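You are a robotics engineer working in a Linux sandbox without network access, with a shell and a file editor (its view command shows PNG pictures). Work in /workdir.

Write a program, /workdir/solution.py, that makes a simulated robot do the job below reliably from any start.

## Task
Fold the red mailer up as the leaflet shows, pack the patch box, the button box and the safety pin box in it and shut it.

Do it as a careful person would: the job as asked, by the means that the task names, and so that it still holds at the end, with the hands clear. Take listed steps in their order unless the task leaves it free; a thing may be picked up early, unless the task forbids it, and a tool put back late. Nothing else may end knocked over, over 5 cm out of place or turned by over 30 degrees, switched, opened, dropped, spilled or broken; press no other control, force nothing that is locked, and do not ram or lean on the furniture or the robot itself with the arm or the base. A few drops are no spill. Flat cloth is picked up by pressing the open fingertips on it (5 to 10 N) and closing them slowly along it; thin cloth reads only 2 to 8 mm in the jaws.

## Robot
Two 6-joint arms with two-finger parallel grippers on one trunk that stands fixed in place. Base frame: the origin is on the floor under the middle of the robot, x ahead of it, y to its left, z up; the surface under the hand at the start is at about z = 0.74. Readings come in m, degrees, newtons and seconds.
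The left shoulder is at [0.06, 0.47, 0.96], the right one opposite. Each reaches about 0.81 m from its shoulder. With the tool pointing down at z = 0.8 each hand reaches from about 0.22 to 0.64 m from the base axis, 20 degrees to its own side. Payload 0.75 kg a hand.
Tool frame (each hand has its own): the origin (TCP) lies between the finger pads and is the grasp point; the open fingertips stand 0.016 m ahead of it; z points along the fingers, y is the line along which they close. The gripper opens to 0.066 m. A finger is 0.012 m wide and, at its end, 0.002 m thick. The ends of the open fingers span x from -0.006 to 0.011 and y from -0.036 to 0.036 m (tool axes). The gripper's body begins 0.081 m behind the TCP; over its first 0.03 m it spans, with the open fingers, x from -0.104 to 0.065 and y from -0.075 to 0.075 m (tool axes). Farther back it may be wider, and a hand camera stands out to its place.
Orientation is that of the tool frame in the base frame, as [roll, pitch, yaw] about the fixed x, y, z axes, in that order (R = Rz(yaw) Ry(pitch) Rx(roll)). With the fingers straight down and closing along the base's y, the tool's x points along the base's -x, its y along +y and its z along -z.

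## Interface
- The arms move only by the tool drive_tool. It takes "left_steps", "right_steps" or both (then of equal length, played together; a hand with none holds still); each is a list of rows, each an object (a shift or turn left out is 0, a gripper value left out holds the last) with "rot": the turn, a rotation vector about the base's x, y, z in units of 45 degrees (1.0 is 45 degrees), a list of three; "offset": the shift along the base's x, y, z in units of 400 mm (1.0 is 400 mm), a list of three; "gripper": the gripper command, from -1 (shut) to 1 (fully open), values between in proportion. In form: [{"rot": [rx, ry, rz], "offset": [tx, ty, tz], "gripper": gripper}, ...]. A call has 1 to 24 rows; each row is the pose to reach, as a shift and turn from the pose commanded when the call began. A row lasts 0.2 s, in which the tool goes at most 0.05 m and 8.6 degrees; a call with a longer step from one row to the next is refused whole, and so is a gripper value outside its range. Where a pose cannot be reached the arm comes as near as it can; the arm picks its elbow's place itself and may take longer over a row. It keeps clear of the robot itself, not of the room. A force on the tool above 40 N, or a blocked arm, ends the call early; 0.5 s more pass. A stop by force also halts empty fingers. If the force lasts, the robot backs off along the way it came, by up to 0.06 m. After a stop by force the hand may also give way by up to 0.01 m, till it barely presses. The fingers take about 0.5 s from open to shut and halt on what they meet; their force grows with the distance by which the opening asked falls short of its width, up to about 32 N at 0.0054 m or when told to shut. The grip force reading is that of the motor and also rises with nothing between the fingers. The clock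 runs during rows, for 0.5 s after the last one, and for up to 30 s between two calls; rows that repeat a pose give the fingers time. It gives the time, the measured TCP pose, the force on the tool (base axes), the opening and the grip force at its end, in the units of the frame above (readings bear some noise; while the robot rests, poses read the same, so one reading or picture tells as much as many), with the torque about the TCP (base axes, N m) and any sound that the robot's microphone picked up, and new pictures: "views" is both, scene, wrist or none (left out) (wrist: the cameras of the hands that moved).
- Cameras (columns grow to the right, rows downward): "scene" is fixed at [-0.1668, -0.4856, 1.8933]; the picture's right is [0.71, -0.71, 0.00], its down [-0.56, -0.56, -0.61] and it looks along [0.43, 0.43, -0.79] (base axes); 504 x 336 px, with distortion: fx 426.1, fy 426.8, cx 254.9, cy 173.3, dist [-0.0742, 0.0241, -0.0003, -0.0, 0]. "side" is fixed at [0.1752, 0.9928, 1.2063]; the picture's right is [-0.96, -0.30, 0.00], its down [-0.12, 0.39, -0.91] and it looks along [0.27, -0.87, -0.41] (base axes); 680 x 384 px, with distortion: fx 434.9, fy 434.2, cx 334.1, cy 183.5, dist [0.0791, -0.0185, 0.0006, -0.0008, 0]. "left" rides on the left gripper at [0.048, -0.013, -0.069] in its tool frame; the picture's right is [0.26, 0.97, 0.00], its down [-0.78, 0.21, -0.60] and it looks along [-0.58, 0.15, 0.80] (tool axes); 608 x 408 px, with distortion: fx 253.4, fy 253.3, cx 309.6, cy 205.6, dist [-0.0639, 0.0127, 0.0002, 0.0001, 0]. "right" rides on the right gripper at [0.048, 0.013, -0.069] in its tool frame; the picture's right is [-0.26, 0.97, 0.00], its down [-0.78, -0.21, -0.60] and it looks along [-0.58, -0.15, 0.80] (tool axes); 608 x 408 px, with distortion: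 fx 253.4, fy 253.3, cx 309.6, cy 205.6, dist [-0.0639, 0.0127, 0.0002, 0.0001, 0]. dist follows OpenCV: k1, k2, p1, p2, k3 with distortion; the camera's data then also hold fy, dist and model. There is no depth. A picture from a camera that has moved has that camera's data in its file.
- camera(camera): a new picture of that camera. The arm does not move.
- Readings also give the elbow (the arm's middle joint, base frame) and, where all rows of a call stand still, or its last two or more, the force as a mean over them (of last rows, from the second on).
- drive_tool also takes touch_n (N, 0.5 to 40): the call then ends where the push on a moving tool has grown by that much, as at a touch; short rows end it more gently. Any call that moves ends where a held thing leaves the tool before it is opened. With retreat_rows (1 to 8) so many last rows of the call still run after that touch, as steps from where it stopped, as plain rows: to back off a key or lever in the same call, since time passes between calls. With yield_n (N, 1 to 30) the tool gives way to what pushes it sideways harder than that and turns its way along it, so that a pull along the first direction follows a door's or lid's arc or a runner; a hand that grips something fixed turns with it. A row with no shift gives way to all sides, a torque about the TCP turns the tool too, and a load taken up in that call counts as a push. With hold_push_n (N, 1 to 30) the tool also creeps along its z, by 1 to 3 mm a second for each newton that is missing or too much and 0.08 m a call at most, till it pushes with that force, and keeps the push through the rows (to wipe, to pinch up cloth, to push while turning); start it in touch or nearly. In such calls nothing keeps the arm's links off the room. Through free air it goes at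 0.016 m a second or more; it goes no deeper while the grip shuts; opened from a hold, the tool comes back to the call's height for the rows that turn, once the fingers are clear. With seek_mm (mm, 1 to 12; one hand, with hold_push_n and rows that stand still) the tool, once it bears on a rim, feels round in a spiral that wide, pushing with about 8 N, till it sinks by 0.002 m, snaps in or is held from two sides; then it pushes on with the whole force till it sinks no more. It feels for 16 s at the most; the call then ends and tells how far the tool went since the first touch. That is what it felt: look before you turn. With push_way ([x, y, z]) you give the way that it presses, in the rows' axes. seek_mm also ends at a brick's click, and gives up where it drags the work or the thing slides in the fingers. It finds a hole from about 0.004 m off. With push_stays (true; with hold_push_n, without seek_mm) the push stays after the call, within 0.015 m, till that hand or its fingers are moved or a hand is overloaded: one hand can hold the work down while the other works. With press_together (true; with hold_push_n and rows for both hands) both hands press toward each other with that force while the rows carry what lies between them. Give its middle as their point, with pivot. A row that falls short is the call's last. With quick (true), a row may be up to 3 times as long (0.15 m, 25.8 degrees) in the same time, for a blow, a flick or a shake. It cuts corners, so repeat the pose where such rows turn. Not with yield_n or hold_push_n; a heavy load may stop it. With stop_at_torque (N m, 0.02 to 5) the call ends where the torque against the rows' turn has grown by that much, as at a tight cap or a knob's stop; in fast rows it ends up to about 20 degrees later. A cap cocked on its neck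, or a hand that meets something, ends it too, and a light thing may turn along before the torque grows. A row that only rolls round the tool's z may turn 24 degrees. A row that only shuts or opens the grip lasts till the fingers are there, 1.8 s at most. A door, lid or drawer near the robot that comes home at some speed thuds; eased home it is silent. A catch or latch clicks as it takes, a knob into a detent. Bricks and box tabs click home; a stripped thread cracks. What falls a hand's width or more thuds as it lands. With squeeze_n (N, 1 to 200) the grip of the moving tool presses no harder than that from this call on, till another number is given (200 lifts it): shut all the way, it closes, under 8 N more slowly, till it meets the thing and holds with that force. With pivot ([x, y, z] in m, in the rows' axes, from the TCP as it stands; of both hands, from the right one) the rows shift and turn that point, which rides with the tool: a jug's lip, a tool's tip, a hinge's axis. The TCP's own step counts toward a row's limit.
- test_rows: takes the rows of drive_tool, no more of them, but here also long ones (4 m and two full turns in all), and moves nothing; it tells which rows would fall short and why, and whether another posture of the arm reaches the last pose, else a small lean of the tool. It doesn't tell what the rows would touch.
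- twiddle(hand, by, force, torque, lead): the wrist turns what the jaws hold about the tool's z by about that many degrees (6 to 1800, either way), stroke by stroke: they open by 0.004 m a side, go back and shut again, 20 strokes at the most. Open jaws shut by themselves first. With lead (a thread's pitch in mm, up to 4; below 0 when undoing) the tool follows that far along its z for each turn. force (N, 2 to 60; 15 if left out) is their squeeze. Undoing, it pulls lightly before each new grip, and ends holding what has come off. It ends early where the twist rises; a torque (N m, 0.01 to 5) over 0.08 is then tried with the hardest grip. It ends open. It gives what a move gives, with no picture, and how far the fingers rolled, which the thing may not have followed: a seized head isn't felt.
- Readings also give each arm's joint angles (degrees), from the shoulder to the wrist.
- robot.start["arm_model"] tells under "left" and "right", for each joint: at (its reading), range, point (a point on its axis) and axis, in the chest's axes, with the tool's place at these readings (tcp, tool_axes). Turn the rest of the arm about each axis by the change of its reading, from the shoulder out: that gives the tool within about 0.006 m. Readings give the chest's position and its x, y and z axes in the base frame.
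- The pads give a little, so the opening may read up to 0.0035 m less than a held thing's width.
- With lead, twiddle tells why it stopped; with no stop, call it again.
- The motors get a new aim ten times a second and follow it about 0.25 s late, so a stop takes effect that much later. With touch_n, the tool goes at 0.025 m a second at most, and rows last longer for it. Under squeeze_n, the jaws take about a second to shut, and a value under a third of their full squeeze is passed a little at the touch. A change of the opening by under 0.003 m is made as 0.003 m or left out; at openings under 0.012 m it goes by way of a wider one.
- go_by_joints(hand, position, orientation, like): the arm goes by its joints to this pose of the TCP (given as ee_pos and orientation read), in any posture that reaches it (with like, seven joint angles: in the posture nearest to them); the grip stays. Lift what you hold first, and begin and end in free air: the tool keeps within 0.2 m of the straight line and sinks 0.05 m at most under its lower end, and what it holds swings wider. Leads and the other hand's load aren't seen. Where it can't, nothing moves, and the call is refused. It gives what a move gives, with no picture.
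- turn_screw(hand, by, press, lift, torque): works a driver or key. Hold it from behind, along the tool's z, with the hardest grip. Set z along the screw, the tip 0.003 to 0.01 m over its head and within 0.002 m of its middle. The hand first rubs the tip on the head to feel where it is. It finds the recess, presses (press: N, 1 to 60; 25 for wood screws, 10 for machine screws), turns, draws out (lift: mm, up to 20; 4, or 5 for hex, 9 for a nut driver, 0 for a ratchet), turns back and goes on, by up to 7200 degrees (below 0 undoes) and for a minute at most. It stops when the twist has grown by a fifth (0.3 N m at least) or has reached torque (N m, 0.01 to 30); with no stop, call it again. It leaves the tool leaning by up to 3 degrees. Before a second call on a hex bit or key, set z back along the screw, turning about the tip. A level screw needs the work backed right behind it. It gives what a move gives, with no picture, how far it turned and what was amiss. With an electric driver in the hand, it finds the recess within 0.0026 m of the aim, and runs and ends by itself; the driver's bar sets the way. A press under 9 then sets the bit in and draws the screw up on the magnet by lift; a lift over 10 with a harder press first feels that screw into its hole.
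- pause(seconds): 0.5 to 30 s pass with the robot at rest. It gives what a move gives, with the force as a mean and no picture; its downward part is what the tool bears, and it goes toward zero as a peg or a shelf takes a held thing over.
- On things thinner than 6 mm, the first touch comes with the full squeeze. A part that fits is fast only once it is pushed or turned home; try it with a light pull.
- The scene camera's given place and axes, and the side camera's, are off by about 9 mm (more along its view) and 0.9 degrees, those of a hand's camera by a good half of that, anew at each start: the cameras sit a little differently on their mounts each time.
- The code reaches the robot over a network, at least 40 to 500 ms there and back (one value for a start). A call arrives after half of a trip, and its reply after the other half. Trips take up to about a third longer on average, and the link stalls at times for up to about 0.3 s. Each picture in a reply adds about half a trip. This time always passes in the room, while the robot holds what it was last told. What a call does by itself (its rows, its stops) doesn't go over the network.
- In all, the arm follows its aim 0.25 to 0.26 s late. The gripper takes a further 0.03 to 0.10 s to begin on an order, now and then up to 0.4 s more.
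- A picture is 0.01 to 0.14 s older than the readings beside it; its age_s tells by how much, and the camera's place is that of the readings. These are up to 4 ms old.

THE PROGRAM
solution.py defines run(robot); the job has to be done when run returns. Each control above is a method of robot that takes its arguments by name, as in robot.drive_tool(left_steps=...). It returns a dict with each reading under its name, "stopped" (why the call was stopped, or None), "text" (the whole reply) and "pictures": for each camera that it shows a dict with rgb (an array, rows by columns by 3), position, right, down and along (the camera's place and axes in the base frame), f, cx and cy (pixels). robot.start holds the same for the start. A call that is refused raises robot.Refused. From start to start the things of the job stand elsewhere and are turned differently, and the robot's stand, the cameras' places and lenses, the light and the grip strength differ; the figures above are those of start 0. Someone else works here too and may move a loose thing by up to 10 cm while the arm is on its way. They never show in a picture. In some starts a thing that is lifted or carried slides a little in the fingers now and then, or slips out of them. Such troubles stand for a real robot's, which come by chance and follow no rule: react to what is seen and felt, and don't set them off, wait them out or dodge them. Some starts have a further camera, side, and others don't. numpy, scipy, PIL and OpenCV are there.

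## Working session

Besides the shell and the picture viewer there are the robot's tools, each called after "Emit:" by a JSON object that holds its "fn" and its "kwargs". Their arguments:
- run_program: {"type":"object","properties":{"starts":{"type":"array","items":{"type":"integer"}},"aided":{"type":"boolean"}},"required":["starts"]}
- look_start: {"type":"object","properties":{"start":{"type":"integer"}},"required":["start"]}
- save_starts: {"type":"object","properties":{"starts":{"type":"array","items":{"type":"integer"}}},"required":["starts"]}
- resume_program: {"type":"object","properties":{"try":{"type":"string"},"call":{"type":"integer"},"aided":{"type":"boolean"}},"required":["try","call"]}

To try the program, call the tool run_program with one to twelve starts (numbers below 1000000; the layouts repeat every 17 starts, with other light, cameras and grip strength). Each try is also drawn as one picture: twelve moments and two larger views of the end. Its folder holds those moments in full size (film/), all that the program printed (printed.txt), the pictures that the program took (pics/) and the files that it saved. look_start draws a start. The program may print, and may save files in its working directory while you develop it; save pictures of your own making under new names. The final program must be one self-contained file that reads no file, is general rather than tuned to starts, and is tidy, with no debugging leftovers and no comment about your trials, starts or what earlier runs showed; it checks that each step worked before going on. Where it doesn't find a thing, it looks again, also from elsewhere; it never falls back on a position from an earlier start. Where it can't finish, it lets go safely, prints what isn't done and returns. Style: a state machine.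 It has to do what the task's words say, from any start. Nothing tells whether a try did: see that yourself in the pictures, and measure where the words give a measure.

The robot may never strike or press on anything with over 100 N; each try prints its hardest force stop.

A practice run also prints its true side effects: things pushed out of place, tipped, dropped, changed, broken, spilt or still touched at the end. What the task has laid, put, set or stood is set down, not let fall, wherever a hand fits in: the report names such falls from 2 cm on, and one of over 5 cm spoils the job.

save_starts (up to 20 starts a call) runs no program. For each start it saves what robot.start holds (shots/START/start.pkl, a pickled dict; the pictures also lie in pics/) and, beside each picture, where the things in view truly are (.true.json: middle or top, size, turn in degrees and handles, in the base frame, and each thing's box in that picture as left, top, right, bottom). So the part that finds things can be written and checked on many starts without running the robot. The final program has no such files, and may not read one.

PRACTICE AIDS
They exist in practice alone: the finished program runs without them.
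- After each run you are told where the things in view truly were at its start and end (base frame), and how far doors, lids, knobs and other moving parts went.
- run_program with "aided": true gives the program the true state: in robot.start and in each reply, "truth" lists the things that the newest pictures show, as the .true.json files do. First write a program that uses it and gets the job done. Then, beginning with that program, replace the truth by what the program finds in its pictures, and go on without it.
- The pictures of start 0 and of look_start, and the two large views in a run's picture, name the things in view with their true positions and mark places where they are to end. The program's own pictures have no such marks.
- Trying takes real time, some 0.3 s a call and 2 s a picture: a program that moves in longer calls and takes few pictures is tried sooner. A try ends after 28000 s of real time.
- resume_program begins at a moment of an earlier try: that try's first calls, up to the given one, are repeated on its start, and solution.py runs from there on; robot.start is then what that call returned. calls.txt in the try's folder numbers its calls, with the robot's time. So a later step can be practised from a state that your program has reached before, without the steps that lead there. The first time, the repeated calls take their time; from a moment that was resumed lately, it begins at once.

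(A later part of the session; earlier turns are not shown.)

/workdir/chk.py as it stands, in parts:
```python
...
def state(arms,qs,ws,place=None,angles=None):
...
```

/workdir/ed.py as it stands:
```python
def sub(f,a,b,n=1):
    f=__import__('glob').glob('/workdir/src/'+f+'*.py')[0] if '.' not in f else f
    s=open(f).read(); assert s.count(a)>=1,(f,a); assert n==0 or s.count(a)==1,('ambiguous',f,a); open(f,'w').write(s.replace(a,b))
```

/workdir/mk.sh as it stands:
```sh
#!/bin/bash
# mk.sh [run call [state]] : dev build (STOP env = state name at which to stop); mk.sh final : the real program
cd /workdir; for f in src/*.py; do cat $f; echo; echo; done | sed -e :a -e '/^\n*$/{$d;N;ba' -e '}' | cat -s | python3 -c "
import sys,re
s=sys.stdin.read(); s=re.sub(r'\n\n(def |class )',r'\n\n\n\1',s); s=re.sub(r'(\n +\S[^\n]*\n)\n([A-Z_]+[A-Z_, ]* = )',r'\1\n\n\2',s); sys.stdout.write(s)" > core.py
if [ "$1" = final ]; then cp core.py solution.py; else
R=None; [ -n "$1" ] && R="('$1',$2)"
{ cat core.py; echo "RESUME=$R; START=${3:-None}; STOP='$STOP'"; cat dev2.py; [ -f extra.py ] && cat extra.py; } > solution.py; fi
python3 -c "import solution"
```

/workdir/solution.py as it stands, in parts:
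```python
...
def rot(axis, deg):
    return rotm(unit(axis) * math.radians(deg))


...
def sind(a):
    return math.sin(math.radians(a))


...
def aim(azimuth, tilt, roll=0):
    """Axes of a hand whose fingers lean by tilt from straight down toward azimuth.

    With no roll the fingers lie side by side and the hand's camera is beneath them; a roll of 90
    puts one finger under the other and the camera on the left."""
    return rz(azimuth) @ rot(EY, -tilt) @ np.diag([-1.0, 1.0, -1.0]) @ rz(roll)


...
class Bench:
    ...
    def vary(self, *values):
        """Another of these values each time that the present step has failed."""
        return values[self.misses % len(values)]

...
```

```bash
cd /workdir && cat src/e_folds.py
```

```text
CENTROID, GYRATION = A([55, 0, 3]), 185


class Folds(Bench):
    """The steps that fold the mailer. Each tells whether it has worked."""

    def plan_drag(self, goal):
        """The spot from which the blank, trailing behind the fingers, turns most nearly as it should.

        Gives that spot and by how much the hand has to turn farther than the blank."""
        plans, R = [], aim(-90, 0)
        for spot in (A([x, 106, 3]) for x in (-94, -30, 30, 94, 185)):
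            poses = [place.pose(spot + EZ * up, R) for place in (self.place, goal) for up in (90, 0)]
            if self.left.reaches(poses) and poses[0][0][0] > 0.28:
                way, lever = self.place.local(goal.at(spot)) - spot, spot - CENTROID
                trailing = math.degrees(np.cross(lever, way)[2] / (lever @ lever + GYRATION ** 2))
                plans.append((spot, wrap(goal.yaw - self.place.yaw) - trailing))
        if not plans:
            raise Trouble('the blank is out of reach')
        spot, missing = min(plans, key=lambda plan: abs(plan[1]))
        return spot, np.clip(0.7 * missing, -10, 10)

    def drag(self, goal):
        """Slides the flat blank toward the goal under two fingertips."""
        arm, R, press = self.left, aim(-90, 0), -EZ * 13
        spot, extra = self.plan_drag(goal)

        def at(up, push=(0, 0, 0)):
            return spot + EZ * up, R, 60, push

        self.jump(arm, at(95))
        self.go(arm, at(95))
        self.survey(arm)
        self.go(arm, at(9))
        self.rig.settle(arm)
        self.go(arm, at(0), at(0, press), step=0.005)
        start, axes, grip, _ = self.place.pose(*at(0))
        way, turn = goal.at(spot) - start, wrap(goal.yaw - self.place.yaw) + extra
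        way, push = 1.08 * way + 0.002 * unit(way), press + 10 * unit(way)
        self.rig.move(arm, (start, axes, grip, push), (start + way, rz(turn) @ axes, grip, push), step=0.01, turn=2)
        for _ in range(2):
            p, turned = arm.tip()
            lag, twist = (start + way - p) * [1, 1, 0], rotv(rz(turn) @ axes @ turned.T) * EZ
            farther = arm.goal[0] + 0.8 * lag, rotm(0.8 * twist) @ arm.goal[1], grip, push
            self.rig.move(arm, farther, step=0.005, turn=2)
        end = start + way, rz(turn) @ axes, grip
        self.rig.move(arm, end, (end[0] + EZ * 0.01, *end[1:]), (end[0] + EZ * 0.1, *end[1:]))
        self.place = goal
        self.go(arm, ((-30, 0, 170), aim(-goal.yaw, 0), 66))
        self.survey(arm)

    def lever(self, arm, panel, edge, out, roll, lean, dip, angle, press, squeeze, wait):
        """Bends a flat panel up by its edge: one finger stands on the panel while the other squeezes the edge."""
        n = A([cosd(out), sind(out), 0])
        R, z = rot(n, lean) @ aim(out + 180, self.vary(dip, dip - 0.6, dip + 0.6), roll), 2.05 + 4.9 * sind(abs(lean))

        def at(gap, up=0, bend=0, force=0, grip=66):
            push = -EZ * force - n * 3 * (grip < 66)
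            return carried(panel, {panel: bend}, A([*edge, z + up]) + n * (gap - 33), R, grip, push)

        self.go(arm, at(3, 70))
        self.survey(arm)
        self.go(arm, at(3, 20), at(3, 5), step=0.015)
        self.rig.settle(arm)
        self.go(arm, at(3), at(3, force=press), step=0.005)
        self.go(arm, *[at(0.5, force=press, grip=48)] * 4, squeeze_n=squeeze)
        if self.pinches(arm, 51.5, 65):
            self.go(arm, *(at(0.5, 0, angle * share, press, 48) for share in (1 / 3, 2 / 3, 1)), turn=3)
            self.rig.wait(wait)
            worked, half = self.pinches(arm, 51.5, 65), angle / 2
            self.go(arm, at(0.5, 0, half, press / 2, 48))
        else:
            worked, half = False, 0
        self.go(arm, at(3, 0, half, 2), at(3, 4, half), at(3, 30, half))
        self.go(arm, at(3, 70), squeeze_n=200)
        return worked

    def lift_wing(self):
        """Bends the lid's left wing up, so that it can serve as a handle."""
        if self.angles['back'] > 20:
            return True
        self.hold(self.right, on_flat_wall)
        self.jump(self.left, ((190, 120, 110), aim(-90, 0, -90)))
        if not self.lever(self.left, 'lw', (200, 151), 90, -90, -22, 2.2, 38, 13, 10, 3):
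            return False
        self.angles['lw'] = 17
        return True

    def fold_back_wall(self):
        """Takes the lid by its wing and carries it far over, till the back wall stays upright."""
        arm, now = self.left, self.angles
        self.hold(self.right, on_flat_wall)

        def wing(back, bend, grip=0, off=0, out=0, lid=0):
            angles = dict(back=back, lid=lid, lw=bend)
            return carried('lw', angles, (195, 122 + out, 1.5 + off), aim(-90, 90, -90), grip)

        def scoop(y, z):
            return lower_at(A([195, y, z]), aim(-90, 60, -90), 66)

        way_out = [((-10, 200, 200), aim(-100, 70, -90), 30), ((-120, 130, 200), aim(-110, 50, -90), 30)]
        if now['back'] < 20:
            self.go(arm, ((-20, 60, 130), aim(-90, 0, -90), 66))
            self.jump(arm, scoop(175, 90), flip=True)
            self.go(arm, scoop(165, 20))
            self.rig.settle(arm)
            self.go(arm, scoop(160, 5), scoop(135, 5), step=0.01)
            self.go(arm, wing(0, 35, 50, 22), wing(0, 35, 12, 3), wing(0, 35), step=0.005)
        else:
            self.jump(arm, way_out[1], flip=True)
            self.go(arm, way_out[0], *(wing(now['back'], 0, grip, out=out, lid=now['lid'])
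                                       for grip, out in ((50, 60), (50, 0), (0, 0), (0, 0))))
        if not self.pinches(arm, 1, 9):
            self.back_off(arm)
            return False
        backs = [a for a in (15, 28, 40, 55, 70, 83, 95, 108, 120, 130, 140, 150, 157, 163) if a > now['back']]
        bends = np.interp(backs, (15, 95, 160), (35, 5, -24))
        self.go(arm, *map(wing, backs, bends), step=0.015)
        self.rig.wait(18)
        self.go(arm, wing(140, -14), wing(120, -5), wing(105, 0), wing(93, 0), step=0.015)
        self.go(arm, wing(93, 0, 40), wing(93, 0, 40, out=60))
        now.update(back=85, lid=5, lw=0, lbe=-8, rbe=-8)
        self.go(arm, *way_out)
        self.jump(arm, FRONT_VIEW)
        self.survey(arm, back=(85, 70, 100, 55), lid=(5, 5, 5, 5))
        return now['back'] > 77

    def lift_front_edge(self):
        """Bends the front wall up by its notch, till a finger fits under it."""
        if self.angles['front'] > 20:
            return True
        self.hold(self.right, on_flat_wall)
        if not self.lever(self.left, 'front', (-123.5, 0), 180, 90, 0, 2.5, 34, 12, 12, 7):
            return False
        self.angles['front'] = 14
        return True

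    def fold_front_wall(self):
        """Scoops the front wall up and pushes it far over, till it stays upright."""
        arm, y = self.left, -25
        self.hold(self.right, on_flat_wall)

        def low(x, z, tilt, grip=66):
            return lower_at(A([x, y, z]), aim(0, tilt, 90), grip)

        def pinch(front, grip=0, off=0):
            return carried('front', dict(front=front), (-114, y, 1.5 + off), aim(0, 90, 90), grip)

        def push(front, tilt):
            x, _, z = on('front', (-116, y, -0.5), dict(front=front))
            return low(x, z, tilt, 30)

        if self.angles['front'] < 35:
            self.go(arm, low(-135, 70, 30), low(-142, 25, 50))
            self.rig.settle(arm)
            self.go(arm, low(-138, 5, 52), low(-116, 5, 52), step=0.008)
            self.go(arm, pinch(36, 50, 23), pinch(42, 12, 4), pinch(45), step=0.005)
            if not self.pinches(arm, 1, 12):
                self.back_off(arm)
                return False
            self.go(arm, pinch(58), pinch(72), pinch(85), step=0.008)
        else:
            self.go(arm, low(-125, 110, 25, 30), push(self.angles['front'] - 25, 25), push(85, 25), step=0.015)
        self.go(arm, push(100, 25), push(120, 35), push(140, 35), push(160, 32), step=0.008)
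        self.rig.wait(16)
        self.go(arm, push(140, 35), push(115, 35), push(95, 35), push(80, 35), low(-85, 100, 30, 30), step=0.012)
        self.angles.update(front=87, lfe=-11, rfe=-11)
        self.go(arm, (*FRONT_VIEW, 36))
        self.survey(arm, front=(87, 72, 102, 55, 14))
        return self.angles['front'] > 77

    def shift_tray(self):
        """Takes the mailer by its front wall to the middle, where both hands reach its sides."""
        arm, R = self.left, aim(0, 0, 90)
        self.hands_off()
        self.rest(self.right)

        def at(z, grip=0):
            return (-61, 35, z), R, grip

        self.jump(arm, FRONT_VIEW)
        self.go(arm, at(110, 36), at(55, 36), at(55), at(55), at(59))
        if self.pinches(arm, 1, 6):
            turned = Place(MIDDLE.x, 0.9 * self.place.y + 0.1 * MIDDLE.y, 0.15 * self.place.yaw)
            way = self.place.toward(turned, 0.5), turned, turned.toward(MIDDLE, 0.5, 1), MIDDLE
            self.rig.move(arm, *(place.pose(*at(59)) for place in way), step=0.012, turn=3)
            self.place = MIDDLE
        self.go(arm, at(55), at(55, 30), at(130, 30), ((-80, 200, 150), R, 30))
        self.stand_by(arm)
        self.survey(arm)
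        return self.place.near(MIDDLE, 0.015, 5)

    def fold_ear(self, arm, wall):
        """Sweeps an ear in with the shut fingers and on beyond square, till it stays in."""
        s, k, ear = arm.s, 1 if wall == 'back' else -1, arm.side[0] + wall[0] + 'e'
        self.hold(self.other(arm), on_base)
        stand = min(self.angles[wall], 88)

        def at(a):
            azimuth = np.interp(a, (0, 90, 155), (-92, -88, -80) if k > 0 else (-87, -88, -96))
            point = on(ear, (k * 73, s * (95 + np.interp(a, (30, 100), (47, 36))), -3), {ear: a, wall: stand})
            early = np.interp(a, (25, 55, 85), (1, 0.3, 0))
            return point + EZ * 5 * early, aim(s * azimuth, 56 - 6 * early, s * 32 * early * (k > 0))

        first = min(self.angles[ear], 85) - 20
        self.jump(arm, behind(70, *at(first)))
        self.go(arm, behind(70, *at(first)), at(first))
        self.go(arm, *(at(a) for a in (0, 25, 55, 85, 115, 140, 157) if a > first), step=0.01)
        self.rig.wait(6)
        self.go(arm, at(135), at(110), at(85), at(72), behind(70, *at(72)), step=0.012)
        self.stand_by(arm)
        self.survey(arm, **{ear: (89, 74, 104, 55, 30, 0)})
        return self.angles[ear] > 82

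    def lean_lid_back(self, arm):
        """Bends the lid back by a wing, so that it stays out of the side walls' way, and sets the back wall upright."""
        s, now = arm.s, self.angles
        self.hold(self.other(arm), on_base)
        R = rz(-15 * s) @ aim(-90 * s, 90, -90 * s)

        def at(back, lid, grip=0, out=0):
            return carried('lid', dict(back=back, lid=lid), (195, s * (122 + out), 1.5), R, grip)

        back, lid = now['back'], now['lid']
        self.jump(arm, at(back, lid, out=90))
        self.go(arm, at(back, lid, 50, 70), at(back, lid, 50), at(back, lid), at(back, lid))
        if self.pinches(arm, 1, 6):
            if lid > -8:
                self.go(arm, at(84, -15), at(88, -30), at(92, -45), step=0.008)
                self.rig.wait(4)
            self.go(arm, at(95, -30), at(98, -22), at(90, -15), step=0.01)
            back, lid = 90, -15
        self.go(arm, at(back, lid, 40), at(back, lid, 40, 90))
        self.stand_by(arm)
        self.survey(arm, back=(84, 76, 76), lid=(-13, -13, 3))
        return now['back'] > 68 and now['lid'] < -7

    def right_front_wall(self, arm):
        """Nudges the front wall upright, where folding its ears has tipped it outward."""
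        self.hold(self.other(arm), on_base)

        def at(x):
            return A([x, arm.s * 89, 48]), aim(-90 * arm.s, 56)

        self.jump(arm, behind(60, *at(-95)))
        self.go(arm, behind(60, *at(-95)), at(-95))
        self.go(arm, at(-62), at(-80), step=0.007)
        self.go(arm, behind(60, *at(-80)))
        self.stand_by(arm)
        self.survey(arm, front=(87, 77))
        return self.angles['front'] > 81

    def hold_for_wall(self, arm):
        """Has the other hand hold its own side, so that front and back wall are upright and the side wall can pass."""
        other = self.other(arm)
        if self.rolled(other):
            self.hold(other, round_wall)
        elif other.side not in self.holds:
            for tries_left in (2, 1, 0):
                if abs(self.angles['front'] - UPRIGHT) > 3:
                    self.hold(other, on_front_wall)
                self.hold(other, on_back_ear)
                self.survey(arm, back=(UPRIGHT,), front=(UPRIGHT,))
                if not tries_left or max(abs(self.angles[wall] - UPRIGHT) for wall in ('front', 'back')) < 3:
                    break
                self.let_go(other)
                self.survey(arm, other)

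    @staticmethod
    def jaws(s, point, tilt, grip, end):
        """A pose for work on a side wall; end: +1 puts the upper fingertip at the point, -1 the lower one."""
        across = A([0, -s * cosd(tilt), sind(tilt)])
        return point - end * across * grip / 2, rot(EX, -s * tilt) @ rot(EY, -7) @ aim(-90 * s, 0, -90 * s), grip

    def raise_side_wall(self, arm):
        """Tips the tray till a finger fits under a side wall and carries that upright, so that it stays half raised."""
        s, other, (outer, inner) = arm.s, self.other(arm), (arm.side[0] + k for k in 'oi')
        if self.angles[outer] > 30:
            return True
        self.hands_off()
        self.survey(arm, other)
        self.hold(other, on_front_wall)
        point, R, _, push = on_front_wall(-s, self.angles)[1][-1]

        def tipped(a):
            turn, edge = rot(EX, s * a), A([0, -s * 100, 0])
            return edge + turn @ (point - edge), turn @ R

        def scoop(y, z, tilt):
            return self.jaws(s, A([-25, s * y, z]), tilt, 66, -1)

        def pinch(a, b, grip=0, off=0, reach=52):
            point = on(inner, (-25, s * (178.2 + reach), 1.5 + off), {outer: a, inner: b})
            return self.jaws(s, point, 90 - a - b, grip, 0)

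        self.jump(arm, scoop(275, 60, 45))
        self.go(arm, scoop(265, 20, 52), scoop(262, 7, 54))
        self.rig.settle(arm)
        self.go(other, tipped(0), tipped(7), turn=1)
        self.go(arm, scoop(232, 7, 54), step=0.01)
        self.go(other, tipped(0), (point, R, 0, push), turn=1)
        self.go(arm, pinch(12, 20, 50, 23), pinch(16, 20, 12, 4), pinch(18, 20), pinch(18, 20), step=0.006)
        if not self.pinches(arm, 1, 9):
            self.back_off(arm)
            return False
        self.go(arm, pinch(30, 20), pinch(45, 20), pinch(60, 17), pinch(75, 15), pinch(90, 13), step=0.012)
        self.rig.wait(3)
        worked = self.pinches(arm, 1, 9)
        self.go(arm, pinch(70, 10), pinch(50, 8), pinch(50, 8, 30), pinch(50, 8, 30, reach=95), step=0.015)
        self.let_go(other)
        self.survey(arm, other, **{outer: (48, 30, 0), inner: (8, 5, 0)})
        return worked

    def roll_side_wall(self, arm):
        """Sweeps the inner wall over the ears and down, squeezes the double wall and slides its tabs to their slots."""
        s, (outer, top, inner) = arm.s, (arm.side[0] + k for k in 'oti')
        self.hold_for_wall(arm)

        def sweep(a, curl, tilt):
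            reach = np.interp(curl, (92, 145), (52, 59))
            point = on(inner, (-25, s * (178.2 + reach), -0.5), {outer: a, top: curl / 2, inner: curl / 2})
            gap = np.interp(curl, (120, 160), (103.5, 101)) - s * point[1]
            return self.jaws(s, point, tilt, 66 if curl < 100 else min(66, gap / cosd(tilt)), 1)

        def astride(y, z, grip):
            return self.jaws(s, A([-25, s * y, z]), 0, grip, 0)

        lean, curl = self.angles[outer], self.angles[top] + self.angles[inner]
        if self.rolled(arm):
            self.jump(arm, astride(92, 120, 40))
            self.go(arm, astride(92, 120, 40), astride(92, 21, 40))
        else:
            if curl < 40:
                stages = (lean - 8, curl, 58), (70, 25, 52), (86, 50, 40), (90, 70, 27), (90, 92, 17)
            else:
                stages = (lean - 5, curl - 20, 58), (70, curl - 5, 37), (90, min(curl, 99), 17)
            self.jump(arm, behind(40, *sweep(*stages[0])))
            self.go(arm, behind(40, *sweep(*stages[0])))
            self.go(arm, *(sweep(*stage) for stage in (*stages, (90, 120, 14), (90, 145, 9), (90, 160, 3))), step=0.008)
            self.go(arm, astride(92, 18, 14))
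        for squeeze in (5, 8, 11):
            self.go(arm, *[astride(95, 21, 0)] * 3, squeeze_n=200)
            if not self.pinches(arm, 6, 12):
                break
            self.go(arm, *[astride(95, 21, 0)] * 3, squeeze_n=squeeze)
            if arm.squeeze > squeeze + 7:
                self.go(arm, *[astride(95, 21, 12)] * 3, *[astride(95, 21, 0)] * 7)
            self.go(arm, (*astride(95, 14, 0), -EZ * (squeeze - 5)), step=0.003)
            if arm.clicks:
                break
            self.go(arm, *[astride(95, 14, 13)] * 2, astride(95, 21, 13))
        self.go(arm, *[astride(95, 16, 24)] * 2, astride(92, 16, 40), astride(92, 120, 40), squeeze_n=200)
        self.survey(arm, **{outer: (90, 50, 50), top: (80, 45, 20), inner: (100, 62, 45)})
        return self.rolled(arm)

    def rolled(self, arm):
        outer, top, inner = (self.angles[arm.side[0] + k] for k in 'oti')
        return arm.clicks > 0 or outer > 75 and top + inner > 155

    def lock_side_wall(self, arm):
        """Presses on top of the rolled wall; its tabs must have been heard to click home."""
        s = arm.s
        self.hold_for_wall(arm)

        def at(z, force=0):
            return (-25, s * 93, z), aim(0, 0, -90 * s), 0, -EZ * force

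        self.jump(arm, at(120))
        for force in (22, 25):
            self.go(arm, at(120), at(84))
            self.rig.settle(arm)
            self.go(arm, at(76), at(75, force), step=0.004)
            self.go(arm, at(76), at(120), step=0.012)
            if arm.clicks:
                break
        self.stand_by(arm)
        self.survey(arm)
        if arm.clicks:
            self.angles.update({arm.side[0] + k: 90 for k in 'oti'})
        return arm.clicks > 0

    def work_tuck(self, arm, crease, bent, eased):
        """Takes the tuck flap by its end, bends this crease that far and lets go where it will about stay."""
        s, before = arm.s, self.angles[crease]
        R, angle = aim(-90 * s, 90, 90 * s), before

        def at(a, grip=0, out=0):
            return carried('tuck', self.angles | {crease: a}, (283, s * (64 + out), 1.5), R, grip)

        self.stand_by(arm)
        self.jump(arm, at(angle, out=110))
        self.go(arm, at(angle, 50, 60), at(angle, 50), at(angle), at(angle))
        if self.pinches(arm, 1, 6):
            self.go(arm, *map(at, np.linspace(angle, bent, 7)[1:]), turn=8)
            self.rig.wait(2)
            self.go(arm, at((bent + eased) / 2), at(eased), turn=8)
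            angle = eased
        self.go(arm, at(angle, 16), at(angle, 16, 90))
        self.stand_by(arm)
        self.survey(arm, **{crease: (eased, eased - 15, eased + 15, (eased + before) / 2, before)})

    def fold_tuck(self, arm):
        """Bends the tuck flap till it stays well turned in."""
        if self.angles['tuck'] < 45:
            self.hold(self.other(arm), round_front)
            self.work_tuck(arm, 'tuck', 112, 60)
        return self.angles['tuck'] > 45

    def tuck_outside(self):
        return self.angles['lid'] > 35 and self.angles['tuck'] < 80

    def lift_lid(self, arm):
        """Opens a lid again whose tuck flap has come down outside the front wall."""
        if self.tuck_outside():
            self.hold(self.other(arm), on_wall)
            self.work_tuck(arm, 'lid', -25, 8)
        return not self.tuck_outside()

    def fold_wing(self, arm):
        """Rolls a wing of the lid over with one finger and squeezes it against the other, till it stays square."""
        s, wing, now = arm.s, arm.side[0] + 'w', self.angles
        if now[wing] > 80:
            return True
        self.let_go(arm)
        self.hold(self.other(arm), round_front)
        self.survey(arm)
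        R, lid, give = rz(-15 * s) @ aim(-90 * s, 90, -90 * s), now['lid'], np.interp(now[wing], (10, 60), (1, 0.2))

        def at(a, forward=0, margin=66, out=0):
            height = 42 * sind(a) + (1.5 if a > 90 else -4) * abs(cosd(a))
            grip = min(66, height + 1.5 + margin) if a > 90 else 66
            point = 200, s * (87.2 + 42 * cosd(a) + 1.5 * sind(a) + out), 1.5 + height - grip / 2
            return carried('lid', dict(back=now['back'], lid=lid + give * forward), point, R, grip)

        first = min(now[wing], 85) - 25
        self.jump(arm, at(first, out=90))
        self.go(arm, at(first, out=50), at(first))
        self.go(arm, *(at(*stage) for stage in ((10, 8), (35, 16), (65, 16), (95, 14), (120, 12, 8), (142, 10, 2),
                                                (160, 10, 0)) if stage[0] > first), step=0.01)
        self.rig.wait(2)
        self.go(arm, at(135, 10, 6), at(110, 10, 10), at(85, 10), at(70, 10), at(70, 10, out=90), step=0.012)
        self.stand_by(arm)
        self.survey(arm, **{wing: (90, 75, 105, 50, 0)})
        return now[wing] > 80

    def shut_lid(self, arm):
        """Brings the lid down with one finger on it and one on the tuck flap, which so goes behind the front wall."""
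        s, now, other = arm.s, self.angles, self.other(arm)
        self.hands_off()
        self.survey(arm, other)
        self.hold(other, on_wall)

        def astride(lid, tuck, down, back, grip=None, tilt=0, push=(0, 0, 0)):
            angles = dict(back=90, lid=lid, tuck=tuck)
            flap, top = on('tuck', (247 + down, s * 20, -1), angles), on('lid', (247 - back, s * 20, -1), angles)
            if grip is None:
                grip, tilt = np.linalg.norm(top - flap), math.degrees(math.atan2(top[2] - flap[2], top[0] - flap[0]))
            half = A([cosd(tilt), 0, sind(tilt)]) * grip / 2
            return flap + half if down else top - half, rot(EY, -tilt) @ aim(-90 * s, 22), grip, push

        lean = now['back'] + now['lid'] - 90
        path = [astride(lid, 90, 0, 38, 66, tilt, -EZ * force)
                for lid, tilt, force in ((74, 14, 3), (84, 5, 3), (92, 0, 4)) if lid > min(lean - 5, 80)]
        if lean < 60:
            path[:0] = [astride(max(lid, min(lean, 54)), tuck, down, back, push=(ahead, 0, -3))
                        for lid, tuck, down, back, ahead in ((30, 95, 40, 24, 1), (42, 112, 40, 34, 2),
                                                             (52, 120, 40, 40, 3), (58, 118, 38, 40, 3),
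                                                             (65, 114, 34, 40, 3), (72, 110, 29, 40, 3))]
            if lean < 12:
                path.insert(0, astride(15, 78, 38, 0, 60, 0, -EZ * 2))
            path.insert(0, astride(lean, now['tuck'], 38, 0, 66))
        self.go(arm, ((20, s * 190, 270), aim(-90 * s, 35), 66), (path[0][0] + EZ * 30, *path[0][1:3]))
        self.go(arm, *path, step=0.007)
        self.rig.wait(8)
        point, R, grip, _ = astride(88, 90, 0, 38, 66)
        self.go(arm, (point, R, grip), (point + EZ * 15, R, grip), step=0.008)
        self.go(arm, (point + EZ * 110, R, grip))
        now.update(back=90, lid=90, tuck=90, lw=90, rw=90)
        self.stand_by(arm, 80)
        self.let_go(other)
        self.stand_by(other, 80)
        self.survey(arm, other, lid=(91, 82, 65, 55, 35), tuck=(88, 96, 110, 55, 65))
        return now['lid'] > 87
```

```bash
cd /workdir && cat src/d_bench.py
```

```text
MIDDLE = Place(0.38, 0.01, 0)
TRAY = dict(front=88, back=88, lid=-13, lfe=90, lbe=90, rfe=90, rbe=90, lo=90, lt=90, li=90, ro=90, rt=90, ri=90)
UPRIGHT = 87.3
FOLLOWED = 'front', 'back', 'lid', 'lfe', 'lbe', 'rfe', 'rbe'
FRONT_VIEW = (-130, 100, 200), aim(0, 2, 90)
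SIGHTS = ((0, 10, 0, 0.3), (-35, 20, -40, 0.24), (35, 20, 40, 0.24), (0, 35, 0, 0.2), (-60, 5, 30, 0.3),
          (60, 5, -30, 0.3), (-20, 25, 70, 0.22), (20, 25, -70, 0.22))


def carried(panel, angles, point, R, *rest):
    """A pose that is given on the flat blank, taken along with this panel."""
    return (on(panel, point, angles), panel_frames(angles)[panel][0] @ R, *rest)


def lower_at(point, R, grip):
    """The pose that puts the lower of the two fingertips at this point."""
    return point + R[:, 1] * np.sign(R[2, 1]) * grip / 2, R, grip


def behind(mm, point, R, *rest):
    """The same pose, drawn back along the fingers."""
    return (point - R[:, 2] * mm, R, *rest)


def pressing(point, R, grip, force):
    """The two poses in which a hand meets something from above and then bears down on it."""
    return [(point, R, grip), (point, R, grip, -EZ * force)]


def on_flat_wall(s, angles):
    """A hold on an inner side wall of the flat blank. A hold is the way to its place and the moves made there."""
    R = aim(30, 40)
    return [((-10, s * 205, z), R, 66) for z in (70, 15)], pressing((-10, s * 205, 6.2), R, 66, 20)


def on_base(s, angles):
    """A hold on the base, astride a pair of ears."""
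    R = aim(0, 0, 180)
    way = [((x, s * y, z), R, 66) for x, y, z in ((-60, 150, 160), (-15, 85, 130), (-15, 85, 12))]
    return way, pressing((-15, s * 85, 3), R, 66, 18)


def on_front_wall(s, angles):
    """A hold that pinches the front wall from above and sets it upright."""
    found, upright = (carried('front', dict(front=a), (-113, s * 60, 1.5), aim(0, 90, -90 * s))
                      for a in (angles['front'], UPRIGHT - 1))
    way = [((-80, s * 150, 160), found[1], 36), behind(60, *found, 36), (*found, 36)]
    return way, [(*found, 0)] * 3 + pressing(*upright, 0, 5)


def on_back_ear(s, angles):
    """A hold on the base, in which the fingers have first pinched the back ear and so drawn the back wall upright."""
    R, spot = aim(0, 12, 180), A([10, s * 95, 5])
    found = spot + EZ * 48 * max(0, cosd(angles['back']) - cosd(UPRIGHT))
    way = [((-60, s * 150, 160), R, 40), ((-12, s * 95, 115), R, 40), (found + [-2, 0, 10], R, 40), (found, R, 40)]
    return way, [(found, R, 0)] * 3 + pressing(spot, R, 0, 15)


def round_wall(s, angles):
    """A hold that pinches a finished side wall from above."""
    R = aim(0, 0, 180)
    way = [((x, s * y, z), R, 40) for x, y, z in ((-60, 150, 160), (-25, 95, 130), (-25, 95, 50))]
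    return way, [((-25, s * 95, 50), R, 0)] * 2 + pressing((-25, s * 95, 50), R, 0, 12)


def round_front(s, angles):
    """A hold that pinches the front wall of the finished tray from above, clear of the lid and its flaps."""
    R = rot(EY, 90) @ aim(0, 90, -90 * s)
    way = [((x, s * y, z), R, 30) for x, y, z in ((-85, 150, 150), (-66, 35, 110), (-59, 35, 85), (-59, 35, 54))]
    return way, [((-59, s * 35, 54), R, 0)] * 2 + pressing((-59, s * 35, 54), R, 0, 14)


def on_wall(s, angles):
    """A hold on top of a finished side wall, from outside."""
    R = aim(-90 * s, 62)
    return [((-10, s * y, z), R, 66) for y, z in ((144, 105), (94, 88))], pressing((-10, s * 94, 80.3), R, 66, 12)


class Bench:
    """What is known of the table and the things on it, with the moves and looks that all steps share."""

    def __init__(self, robot):
        self.rig = Rig(robot)
        self.left, self.right = self.rig.arms
        self.scene = SceneCamera(robot.start)
        self.place, self.places = None, []
        self.angles = dict.fromkeys(Mailer.names[1:], 0.0)
        self.free = np.zeros(GRID.shape[:2], bool)
        self.holds, self.misses = {}, 0

    def vary(self, *values):
        """Another of these values each time that the present step has failed."""
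        return values[self.misses % len(values)]

    def go(self, arm, *path, **options):
        self.rig.move(arm, *(self.place.pose(*pose) for pose in path), **options)

    def jump(self, arm, pose, flip=False):
        p, R, *_ = self.place.pose(*pose)
        self.rig.jump(arm, (p, R), flipped(arm.inverse(p - R @ TIP_IN_TOOL, R)) if flip else None)

    def other(self, arm):
        return self.rig.other(arm)

    def rest(self, arm):
        """Takes the hand up and out of the way."""
        self.rig.jump(arm, (A([0.3, arm.s * 0.4, 1.0]), aim(0, 0)))

    def stand_by(self, arm, x=-30):
        """Takes the hand to where its camera looks into the mailer from the side."""
        self.jump(arm, ((x, arm.s * 215, 185), aim(-90 * arm.s, 30)))
        if arm.grip < OPEN:
            self.rig.move(arm, (None, None, OPEN))

    def hold(self, arm, grasp):
        """Has this hand hold the mailer in the given way, and takes the other hand off it."""
        if self.holds.get(arm.side, (None,))[0] is not grasp:
            self.let_go(arm)
            way, contact = ([self.place.pose(*pose) for pose in part] for part in grasp(arm.s, self.angles))
            self.rig.jump(arm, way[0])
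            self.rig.move(arm, *way)
            self.rig.settle(arm)
            self.holds[arm.side] = grasp, [contact[-1][:3], *[(*contact[-1][:2], way[-1][2])] * 2, *way[::-1]]
            self.rig.move(arm, *contact, step=0.005)
        self.let_go(self.other(arm))

    def let_go(self, arm):
        if arm.side in self.holds:
            self.rig.move(arm, *self.holds.pop(arm.side)[1])
            self.stand_by(arm) if self.place.near(MIDDLE, 0.08, 20) else self.rest(arm)

    def hands_off(self):
        for arm in self.rig.arms:
            self.let_go(arm)

    def back_off(self, arm):
        """Frees a hand from whatever it was doing."""
        self.holds.pop(arm.side, None)
        p, R = arm.tip()
        grip = min(arm.width + 0.014, OPEN)
        self.rig.move(arm, (p, R, grip), (p - R[:, 2] * 0.09, R, grip), step=0.012, squeeze_n=200)
        self.rig.move(arm, (arm.goal[0] + EZ * max(0, 0.9 - arm.goal[0][2]), R, grip))

    def gaze(self, arm, target, swing, tilt, roll, height):
        """A pose within reach from which the hand's camera sees the target, or the table short of it."""
        toward = unit((target - arm.shoulder) * [1, 1, 0])
        R = aim(math.degrees(math.atan2(toward[1], toward[0])) + swing, tilt, roll)
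        ray = R @ [-0.22, 0, 0.975]
        p = target + ray * height / ray[2] - R @ [0.044, 0, -0.085]
        for short in np.arange(0, 0.4, 0.02):
            pose = p - toward * short, R
            if 0.25 < pose[0][0] < 0.54 and arm.reaches([pose]):
                return pose
        return None

    def spot_blank(self):
        """Searches the table for the flat blank, first with the fixed camera and then with the hands'."""
        for eyes in ([self.scene], [self.scene, *self.rig.arms]):
            views = self.rig.look(*eyes)
            self.place = find_blank(views)
            if self.place and fit_blank(views[0], self.place):
                return views[0]
        return None

    def take_sights(self, counts):
        """Looks at the flat blank from many sides, which calibrates arms and cameras and maps the free table."""
        for arm in self.rig.arms:
            self.rest(arm)
        first = self.spot_blank()
        if first is None:
            return False
        eyes, index, looks = (self.scene, *self.rig.arms), len(self.places), [(self.scene, None, first)]
        for arm, count in zip(self.rig.arms, counts):
            for way in SIGHTS[:count]:
                pose = self.gaze(arm, self.place.at(20, arm.s * 50, 0), *way)
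                if pose:
                    self.rig.jump(arm, pose)
                    view, = self.rig.look(arm)
                    looks.append((arm, arm.q, view))
                    arm.find_fingers(view)
            self.rest(arm)
        looks.append((self.scene, None, *self.rig.look(self.scene)))
        places = self.places + [self.place]
        for _ in range(2):
            for eye in eyes:
                eye.sights = [s for s in eye.sights if s[1] < index]
            for eye, q, view in looks:
                view.t, view.R = eye.camera(q)
                sight(eye, q, view, places[index], index)
            places, miss = calibrate(eyes, places)
        for arm in self.rig.arms:
            arm.goal = arm.tip(arm.aim)
        if miss > 2 or len(self.left.sights) < 4:
            return False
        self.place, self.places = places[index], places
        for eye, q, view in looks:
            view.t, view.R = eye.camera(q)
            self.free |= bare_table(view)
        self.free |= under_mailer(self.place.local(CELLS) / 1000, margin=0.008)
        return True

    def survey(self, *arms, **guesses):
        """Measures the mailer's place and creases; guesses: sets of angles to try for creases that were moved."""
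        loose = {k: 1.0 if abs(a) < 4 else 3.0 for k, a in self.angles.items()} | dict.fromkeys(guesses, 10.0)
        starts = [dict(zip(guesses, values)) for values in zip(*guesses.values())] or [{}]
        views = self.rig.look(self.scene, *arms)

        def likeliest(place, angles):
            fits = [fit_mailer(views, place, angles | start, loose) for start in starts]
            return max(fits, key=lambda fit: fit['score'] + 12 * (fit is fits[0]))

        first = likeliest(self.place, self.angles)
        best = amend(views, first, loose)
        if not best['sure']:
            fits = [fit_mailer(views, cover_card(views, self.place, self.angles | start), self.angles | start, loose,
                               0.02) for start in starts]
            best = amend(views, max(fits + [best], key=lambda fit: fit['score']), loose)
        if best is not first:
            again = likeliest(best['place'], best['angles'])
            best = again if again['score'] > best['score'] - 12 else best
        if not best['sure']:
            raise Unseen('the mailer cannot be made out')
        self.place = best['place']
        for crease, angle in best['angles'].items():
            if crease in (*FOLLOWED, *guesses) or abs(angle - self.angles[crease]) > 8:
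                self.angles[crease] = angle
        return best

    def review(self, creases):
        """After a failure, measures the mailer afresh, taking nothing for granted about these creases."""
        self.hands_off()
        if self.place.near(MIDDLE, 0.08, 20):
            arms = self.rig.arms
            for arm in arms:
                self.stand_by(arm)
        else:
            arms = [self.left]
            self.rest(self.right)
            self.jump(self.left, FRONT_VIEW)
        for guess in [{crease: (self.angles[crease], *range(0, 110, 18))} for crease in creases] or [{}]:
            self.survey(*arms, **guess)

    def pinches(self, arm, low, high):
        """Whether the opening of the hand lies between these millimetres."""
        return low < arm.width * 1000 < high
```

```bash
cd /workdir && cat src/f_boxes.py
```

```text
STATIONS = [Place(*v) for v in ((0.44, 0.165, 29), (0.43, 0.17, 30), (0.43, 0.18, 33))]
SEARCH = ((0.42, -0.06), (0.45, -0.25), (0.3, -0.2), (0.36, 0.06))
ASIDE = A([0.5, -0.27, TABLE])
GAP, FINGERS = (0.004, 0.0095), (-0.015, 0.013)
ROW = {'patch box': 1, 'button box': -1}
PACKING = aim(0, 10, 180)
ROW_END = 80
ROOM = A([[-51, -83], [60, 83]])


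class Boxes(Bench):
    """The steps that move the three boxes, which the right hand carries."""

    def __init__(self, robot):
        super().__init__(robot)
        self.cartons = make_cartons()
        self.station, self.parked, self.carried, self.trail = None, set(), None, []

    def clear(self, poses, gap=0.01, angles=None, place=None):
        """Whether the open hand stays this far off the mailer in these poses."""
        P = np.vstack([p + HAND_POINTS @ R.T for p, R, *_ in poses])
        return gap_to_mailer(P, place or self.place, angles or self.angles) > gap

    def look_over(self, target, swing):
        """Pictures of this part of the table from the right hand and the fixed camera."""
        pose = self.gaze(self.right, target, swing, 8, 0, 0.3)
        if pose is None or not self.clear([pose]):
            return []
        self.rig.jump(self.right, pose)
        views = self.rig.look(self.right, self.scene)
        self.free |= bare_table(views[0])
        return views

    def look_for(self, box):
        """Searches for a box, first where it was last seen."""
        targets = ([] if box.centre is None else [box.centre]) + [A([x, y, TABLE]) for x, y in SEARCH]
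        for swing, target in itertools.product((40, -30), targets):
            self.rest(self.right)
            if box.find(self.look_over(target, swing)):
                return
        raise Trouble(f'the {box.name} cannot be found')

    def find_boxes(self):
        views = [view for x, y in SEARCH[:3] for view in self.look_over(A([x, y, TABLE]), 40)]
        for box in self.cartons:
            if not box.find(views):
                self.look_for(box)
            self.free |= box.covers(CELLS, (0.012, 0.012))
        self.free = cv2.morphologyEx(self.free.astype('uint8'), cv2.MORPH_CLOSE, np.ones((3, 3))) > 0
        self.station = self.choose_station()
        x, bare = GRID[:, 0, 0], self.free[:, abs(GRID[0, :, 1] + 0.08) < 0.2].mean(1) > 0.95
        self.left.far = self.right.far = np.clip(x[(x > 0.58) & ~bare].min(initial=1) - 0.006, 0.61, 0.67)
        return True

    def choose_station(self):
        """Where the front and back walls are folded: the first place at which the blank's far half has room."""
        room = clearance(self.free)

        def margin(place):
            P = RIM @ place.R.T + place.t
            return min(cells(room, P[P[:, 0] > 0.45]).min(), 0.018)

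        return max(STATIONS, key=margin)

    def packing_grasp(self, box, gap=0.0, angles=None, place=None):
        """Axes with which the hand can take a box and carry it into the mailer, or None."""
        place = place or self.place
        goal = place.at(0, 0, 100), place.R @ PACKING
        for azimuth in sorted((wrap(box.yaw), wrap(box.yaw + 180)), key=lambda a: abs(a + 40)):
            R = aim(azimuth, 10, 180)
            poses = [(box.centre + EZ * up, R) for up in (-0.003, 0.04)]
            if abs(azimuth) < 165 and self.right.reaches(poses + [goal]) and self.clear(poses, gap, angles, place):
                return R
        return None

    def spots(self, box):
        """The box in all places that keep out of the folding's way and from which it can be packed, the best first."""
        X, Y, _ = np.moveaxis(MIDDLE.local(CELLS), -1, 0)
        taken = ~self.free | ((abs(X) < 72) & (Y > -300)) | under_mailer(self.station.local(CELLS) / 1000, margin=0.015)
        room, found = clearance(~taken), []
        for x, y, yaw in itertools.product(np.arange(0.24, 0.61, 0.01), np.arange(-0.37, -0.15, 0.008), (0, -90)):
            spot = box.moved(A([x, y, TABLE + box.size[2] / 2]), yaw)
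            spare = cells(room, spot.footprint()).min()
            if spare > 0.007 and self.packing_grasp(spot, 0.015, TRAY, MIDDLE) is not None:
                found.append((math.hypot(*(spot.centre - ASIDE)[:2]) - 3 * min(spare, 0.02), spot))
        return [spot for _, spot in sorted(found, key=lambda pair: pair[0])]

    def plan_parking(self, waiting):
        """The place for the first of these boxes that leaves room for the rest, or None."""
        def apart(spots, other):
            return [(spot, P) for spot, P in spots if not other.covers(P, GAP).any()]

        def first(choices):
            return next((spot for spot, _ in choices[0]
                         if len(choices) == 1 or first([apart(spots, spot) for spots in choices[1:]])), None)

        choices = [[(spot, spot.footprint(GAP)) for spot in self.spots(box)] for box in waiting]
        for i, other in itertools.product(range(len(waiting)), self.cartons):
            if other not in waiting[:i + 1]:
                choices[i] = apart(choices[i], other)
        return first(choices)

    def hover(self, arm, box, choose):
        """Brings the open hand over a box and makes sure of its place; choose() gives the hand's axes."""
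        sure = False
        for _ in range(5):
            R, thought = choose(), box.centre
            if R is None:
                return None
            self.rig.jump(arm, (thought + EZ * 0.07, R))
            self.rig.move(arm, (thought + EZ * 0.04, R, OPEN))
            views = self.rig.look(arm)
            seen = box.fit(views, box.centre, box.yaw) or box.find(views)
            if not (seen or sure):
                self.rest(arm)
                self.look_for(box)
            near = np.linalg.norm(box.centre - thought) < 0.012
            if near and (seen or sure):
                return choose()
            sure = near
        return None

    def pick(self, box, R):
        """Takes the box by its long sides and lifts it a little."""
        arm, at = self.right, box.centre - EZ * 0.003
        self.rig.move(arm, (at + EZ * 0.018, R, box.size[1] + 0.014))
        self.rig.settle(arm)
        self.rig.move(arm, (at, R, None), step=0.006, touch_n=16)
        self.rig.move(arm, *[(at, R, 0)] * 3, squeeze_n=10)
        if not self.has(box):
            self.back_off(arm)
            return False
        self.carried, self.trail, box.on_card = box, [], False
        self.carry((at + EZ * 0.028, R), step=0.012)
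        return True

    def carry(self, *poses, **options):
        """Takes the carried box through these poses and remembers the way back."""
        for p, R, *_ in poses:
            self.trail.append(self.right.goal)
            self.rig.move(self.right, (p, R, 0), carrying=True, **options)

    def put_back(self):
        """Returns a box that is still in the hand to where it was picked up."""
        box, self.carried = self.carried, None
        if box and self.has(box):
            self.rig.move(self.right, *((*pose, 0) for pose in self.trail[::-1]), step=0.012)
            self.back_off(self.right)

    def has(self, box):
        return self.pinches(self.right, box.size[1] * 1000 - 5, box.size[1] * 1000 + 3)

    def set_down(self, box, centre, R, spare):
        """Lowers the carried box to this place and opens the fingers by the spare width."""
        arm = self.right
        p, axes = arm.tip()
        yaw = math.degrees(math.atan2(axes[1, 1], axes[0, 1])) - 90
        if box.fit(self.rig.look(arm), p + EZ * 0.003, yaw, held=True):
            centre = centre - R[:, 0] * (axes[:, 0] @ (box.centre - p - EZ * 0.003)) * [1, 1, 0]
        if not self.has(box):
            raise Stopped(arm, f'the {box.name} has slipped out')
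        at = centre - EZ * 0.0035
        self.carry((A([*at[:2], p[2]]), R), (at + EZ * 0.018, R), step=0.02)
        self.rig.settle(arm)
        self.carry((at, R), step=0.005)
        self.carried = None
        self.rig.move(arm, *[(at, R, box.size[1] + spare)] * 2, squeeze_n=200)
        self.rig.move(arm, (at + EZ * 0.02, R, None), (A([*at[:2], max(p[2], TABLE + 0.05)]), R, None), step=0.015)
        box.centre, box.yaw, box.pitch = centre, math.degrees(math.atan2(R[1, 1], R[0, 1])) - 90, 0

    def slide(self, arm, box, R, move, offset=(0, 0, 0), height=0.05):
        """Presses on top of a box with the fingertips and slides it; the fingers go farther, since they slip."""
        start = box.centre + offset + EZ * (box.size[2] / 2 + 0.0049 * abs(R[2, 0]))
        end = start + 1.3 * move + 0.004 * unit(move)
        self.rig.move(arm, (start + EZ * height, R, 0.016), (start + EZ * 0.006, R, None))
        self.rig.settle(arm)
        self.rig.move(arm, (start, R, None), (start, R, None, -EZ * 8), (end, R, None, -EZ * 8), (end, R, None),
                      (end + EZ * 0.01, R, None), step=0.005)
        self.rig.move(arm, (end + EZ * height, R, OPEN))
        box.centre = box.centre + move

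    def has_room(self, box, margin=(0, 0)):
        """Whether a box, grown by this margin, keeps off the other boxes."""
        P = box.footprint(margin)
        return not any(other.covers(P).any() for other in self.cartons if other.name != box.name)

    def plan_slide(self, arm, box, grasp):
        """The hand's axes and the move for sliding a box: the shortest one after which grasp(box) finds a way to
        take it, or else the one that brings it nearest to where the boxes are set aside."""
        def track(move):
            return [box.moved(box.centre + move * share, box.yaw) for share in (0.3, 0.7, 1, 1.3)]

        def gain(move):
            return np.linalg.norm(box.centre - ASIDE) - np.linalg.norm(box.centre + move - ASIDE)

        moves = [rz(way) @ EX * length for length in (0.03, 0.06, 0.09, 0.13) for way in range(0, 360, 30)]
        enough = (move for move in moves if all(grasp(spot) is not None for spot in track(move)[1:]))
        for move in itertools.chain(enough, sorted((m for m in moves if gain(m) > 0.02), key=gain, reverse=True)):
            P = np.vstack([spot.footprint() for spot in track(move)]) * [1, 1, 0] + EZ * (TABLE + CARD / 2)
            if (cells(self.free, P).mean() < 0.9 or gap_to_mailer(P, self.place, self.angles) < 0
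                    or not all(map(self.has_room, track(move)))):
                continue
            for tilt, swing, roll in itertools.product((15, 30, 45), (180, 135, 225, 90, 270), (0, 180)):
                R = aim(math.degrees(math.atan2(move[1], move[0])) + swing, tilt, roll)
                poses = [(box.centre + shift, R) for shift in (EZ * 0.07, EZ * 0.01, EZ * 0.01 + 1.3 * move)]
                if arm.reaches(poses) and self.clear(poses, 0.004):
                    return R, move
        return None, None

    def bring_in_reach(self, arm, box, grasp):
        """Has this hand slide a box to where the right one can take it, if it can."""
        if self.plan_slide(arm, box, grasp)[0] is None:
            return False
        if arm is self.left:
            self.rest(self.right)
        if self.hover(arm, box, lambda: self.plan_slide(arm, box, grasp)[0]) is not None:
            self.slide(arm, box, *self.plan_slide(arm, box, grasp))
        if arm is self.left:
            self.rest(arm)
        return True

    def fetch(self, box, grasp, *helpers):
        """Picks a box up with the axes grasp(box), after sliding it to a better place if need be; gives those axes."""
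        for _ in range(6):
            R = self.hover(self.right, box, lambda: grasp(box))
            if R is not None:
                return R if self.pick(box, R) else None
            if grasp(box) is None and not any(self.bring_in_reach(arm, box, grasp) for arm in (self.right, *helpers)):
                self.look_for(box)
        raise Trouble(f'the {box.name} is out of reach')

    def park(self, box):
        """Sets a box aside, out of the way of the folding."""
        arm, waiting = self.right, [box] + [b for b in self.cartons if b is not box and b.name not in self.parked]
        spot = self.plan_parking(waiting)
        if spot is None:
            raise Trouble('there is no room to set the boxes aside')

        def ways(lying):
            """The axes with which the hand can take the box as it lies, and those with which it can set it down."""
            for tilt, start, end in itertools.product((10, -10, 22, -22, -32), (lying.yaw, lying.yaw + 180),
                                                      (spot.yaw, spot.yaw + 180)):
                first, last = aim(start, tilt, 180), aim(end, tilt, 180)
                poses = [(lying.centre + EZ * 0.07, first), (lying.centre - EZ * 0.003, first), (spot.centre, last)]
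                if abs(wrap(end - start)) < 150 and self.has_room(lying, FINGERS) and arm.reaches(poses):
                    return first, last
            return None, None

        if self.fetch(box, lambda lying: ways(lying)[0], self.left) is None:
            return False
        if not self.has_room(spot, GAP):
            self.put_back()
            return False
        final = ways(box)[1]
        self.carry((spot.centre + EZ * 0.025, final))
        self.set_down(box, spot.centre, final, 0.012)
        self.parked.add(box.name)
        return box.fit(self.rig.look(arm), box.centre, box.yaw)

    def corners(self, box):
        """The least and the greatest X and Y of a box in the mailer's frame."""
        P = self.place.local(box.footprint())[:, :2]
        return P.min(0), P.max(0)

    def look_inside(self, *boxes):
        """Measures the mailer and boxes that have been put into it."""
        y = np.clip(self.place.local(boxes[0].centre)[1] / 2, -25, 20)
        self.go(self.right, ((-5, y, 110), PACKING, 66))
        self.survey(self.right, self.left)
        views = self.rig.look(self.right)
        return all([box.fit(views, box.centre, box.yaw) or box.find(views, CARD) for box in boxes])

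    def pack(self, box):
        """Carries a box round the lid's wing and sets it down inside, as far to its side as the fingers allow."""
        arm = self.right
        self.hands_off()
        if box.name not in self.parked and self.look_inside(box) and self.packed(box):
            return True
        if box.name in ROW:
            y = 18 if ROW[box.name] > 0 else -27
        else:
            y = (self.corners(self.cartons[0])[0][1] + self.corners(self.cartons[1])[1][1]) / 2
        self.jump(arm, ((-20, -260, 120), PACKING))
        self.go(arm, ((self.place.local(box.centre)[0], -265, 90), PACKING, 66))
        if self.fetch(box, self.packing_grasp) is None:
            return False
        self.parked.discard(box.name)
        way = (self.place.local(box.centre)[0], -250, 35), (-5, -240, 35), (-5, -150, 100), (0, y, 100)
        self.carry(*(self.place.pose(point, PACKING) for point in way))
        self.set_down(box, self.place.at(3, y, 11), self.place.R @ PACKING, 0.012 if box.name in ROW else 0.004)
        box.on_card = True
        return self.look_inside(box) and self.packed(box)

    def packed(self, box):
        return np.all(abs(self.place.local(box.centre)[:2]) < (55, 88))

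    def shove(self, box, side, way):
        """Pushes a packed box by so many millimetres toward its side, with the back of the shut fingers."""
        arm, (x, y, _) = self.right, self.place.local(box.centre)
        touch = y - side * (box.size[1] * 500 + 6)

        def at(beyond, z):
            return (x + 2, touch + side * beyond, z), rz(4 * side) @ PACKING, 0

        self.hold(self.left, on_wall)
        self.go(arm, at(-10, 100), at(-10, 30))
        self.go(arm, at(-10, 9), at(way - 1.5, 9), step=0.006)
        lag = side * (at(way, 9)[0][1] - self.place.local(arm.tip()[0])[1])
        self.go(arm, at(way - 1.5 + max(lag, 0), 9), step=0.003)
        self.go(arm, at(way - 10, 12), at(way - 10, 100))
        box.centre, box.yaw = self.place.at(x, y + side * way, 11), self.place.yaw

    def stow(self, box):
        """Pushes a packed box out to its end of the row, which leaves room for the fingers in the middle."""
        side = ROW[box.name]
        for _ in range(6):
            low, high = self.corners(box)
            way = ROW_END - max(side * low[1], side * high[1])
            if way < 2.5:
                return True
            self.shove(box, side, way)
            if not self.look_inside(box):
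                break
        return False

    def tidy_row(self):
        """Slides any packed box back that lies where the lid's flaps will come down."""
        for _ in range(6):
            if not self.look_inside(*self.cartons[::-1]):
                return False
            overs = [np.maximum(ROOM[0] - low, 0) - np.maximum(high - ROOM[1], 0)
                     for low, high in map(self.corners, self.cartons)]
            over, box = max(zip(overs, self.cartons), key=lambda pair: abs(pair[0]).max())
            if not over.any():
                self.go(self.right, ((-20, -260, 120), PACKING, 66))
                return True
            side, move = ROW.get(box.name, 0), self.place.R @ [*(over + 3 * np.sign(over)), 0] / 1000
            self.hold(self.left, on_wall)
            self.slide(self.right, box, self.place.R @ aim(30 * side, 18, 180), move,
                       self.place.R @ A([0, -0.012 * side, 0]), 0.08)
        return False
```

```bash
cd /workdir && cat ed.py && python3 - <<'E'
from ed import sub
sub('e_',"R, z = rot(n, lean) @ aim(out + 180, self.vary(dip, dip - 0.6, dip + 0.6), roll), 2.05 + 4.9 * sind(abs(lean))",
"R = rot(n, lean) @ aim(out + 180, dip + self.vary(0, 0.6, -0.6, 1.2), roll)\n        z = 2.05 + 4.9 * sind(abs(lean))")
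sub('g_',"if failures[state.name] == 4:","if failures[state.name] == TRIES:")
sub('g_',"defaults=((), None, None))\n","defaults=((), None, None))\nTRIES = 6\n")
E
./mk.sh final && head -40 solution.py && wc -l solution.py && grep -n "open(\|import " solution.py; cp -r src old/src_071
```

```text
def sub(f,a,b,n=1):
    f=__import__('glob').glob('/workdir/src/'+f+'*.py')[0] if '.' not in f else f
    s=open(f).read(); assert s.count(a)>=1,(f,a); assert n==0 or s.count(a)==1,('ambiguous',f,a); open(f,'w').write(s.replace(a,b))
"""Folds a roll-end mailer, packs three small boxes into it and shuts it.

Lengths are in metres and angles in degrees, except in the mailer's own frame, which is in
millimetres: X from the front wall toward the lid, Y to the left, Z up from the table.
"""
import collections
import copy
import itertools
import math
import re

import cv2
import numpy as np
from scipy.optimize import least_squares
from scipy.spatial.transform import Rotation

A = np.array
EX, EY, EZ = np.eye(3)
TABLE = 0.74
CARD = 0.003
CELL = 0.004
GRID = np.stack(np.meshgrid(np.arange(0.15, 0.9, CELL), np.arange(-0.6, 0.8, CELL), indexing='ij'), -1)
CELLS = np.dstack([GRID, np.full(GRID.shape[:2], TABLE)])


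class Trouble(Exception):
    """A step did not work and cannot be put right."""


class Unseen(Trouble):
    """The pictures do not show the mailer well enough to go on from here."""


class Stopped(Exception):
    """A move of this arm ended early."""

    def __init__(self, arm, why):
        super().__init__(why)
        self.arm = arm

2207 solution.py
6:import collections
7:import copy
8:import itertools
9:import math
10:import re
12:import cv2
13:import numpy as np
14:from scipy.optimize import least_squares
15:from scipy.spatial.transform import Rotation
```

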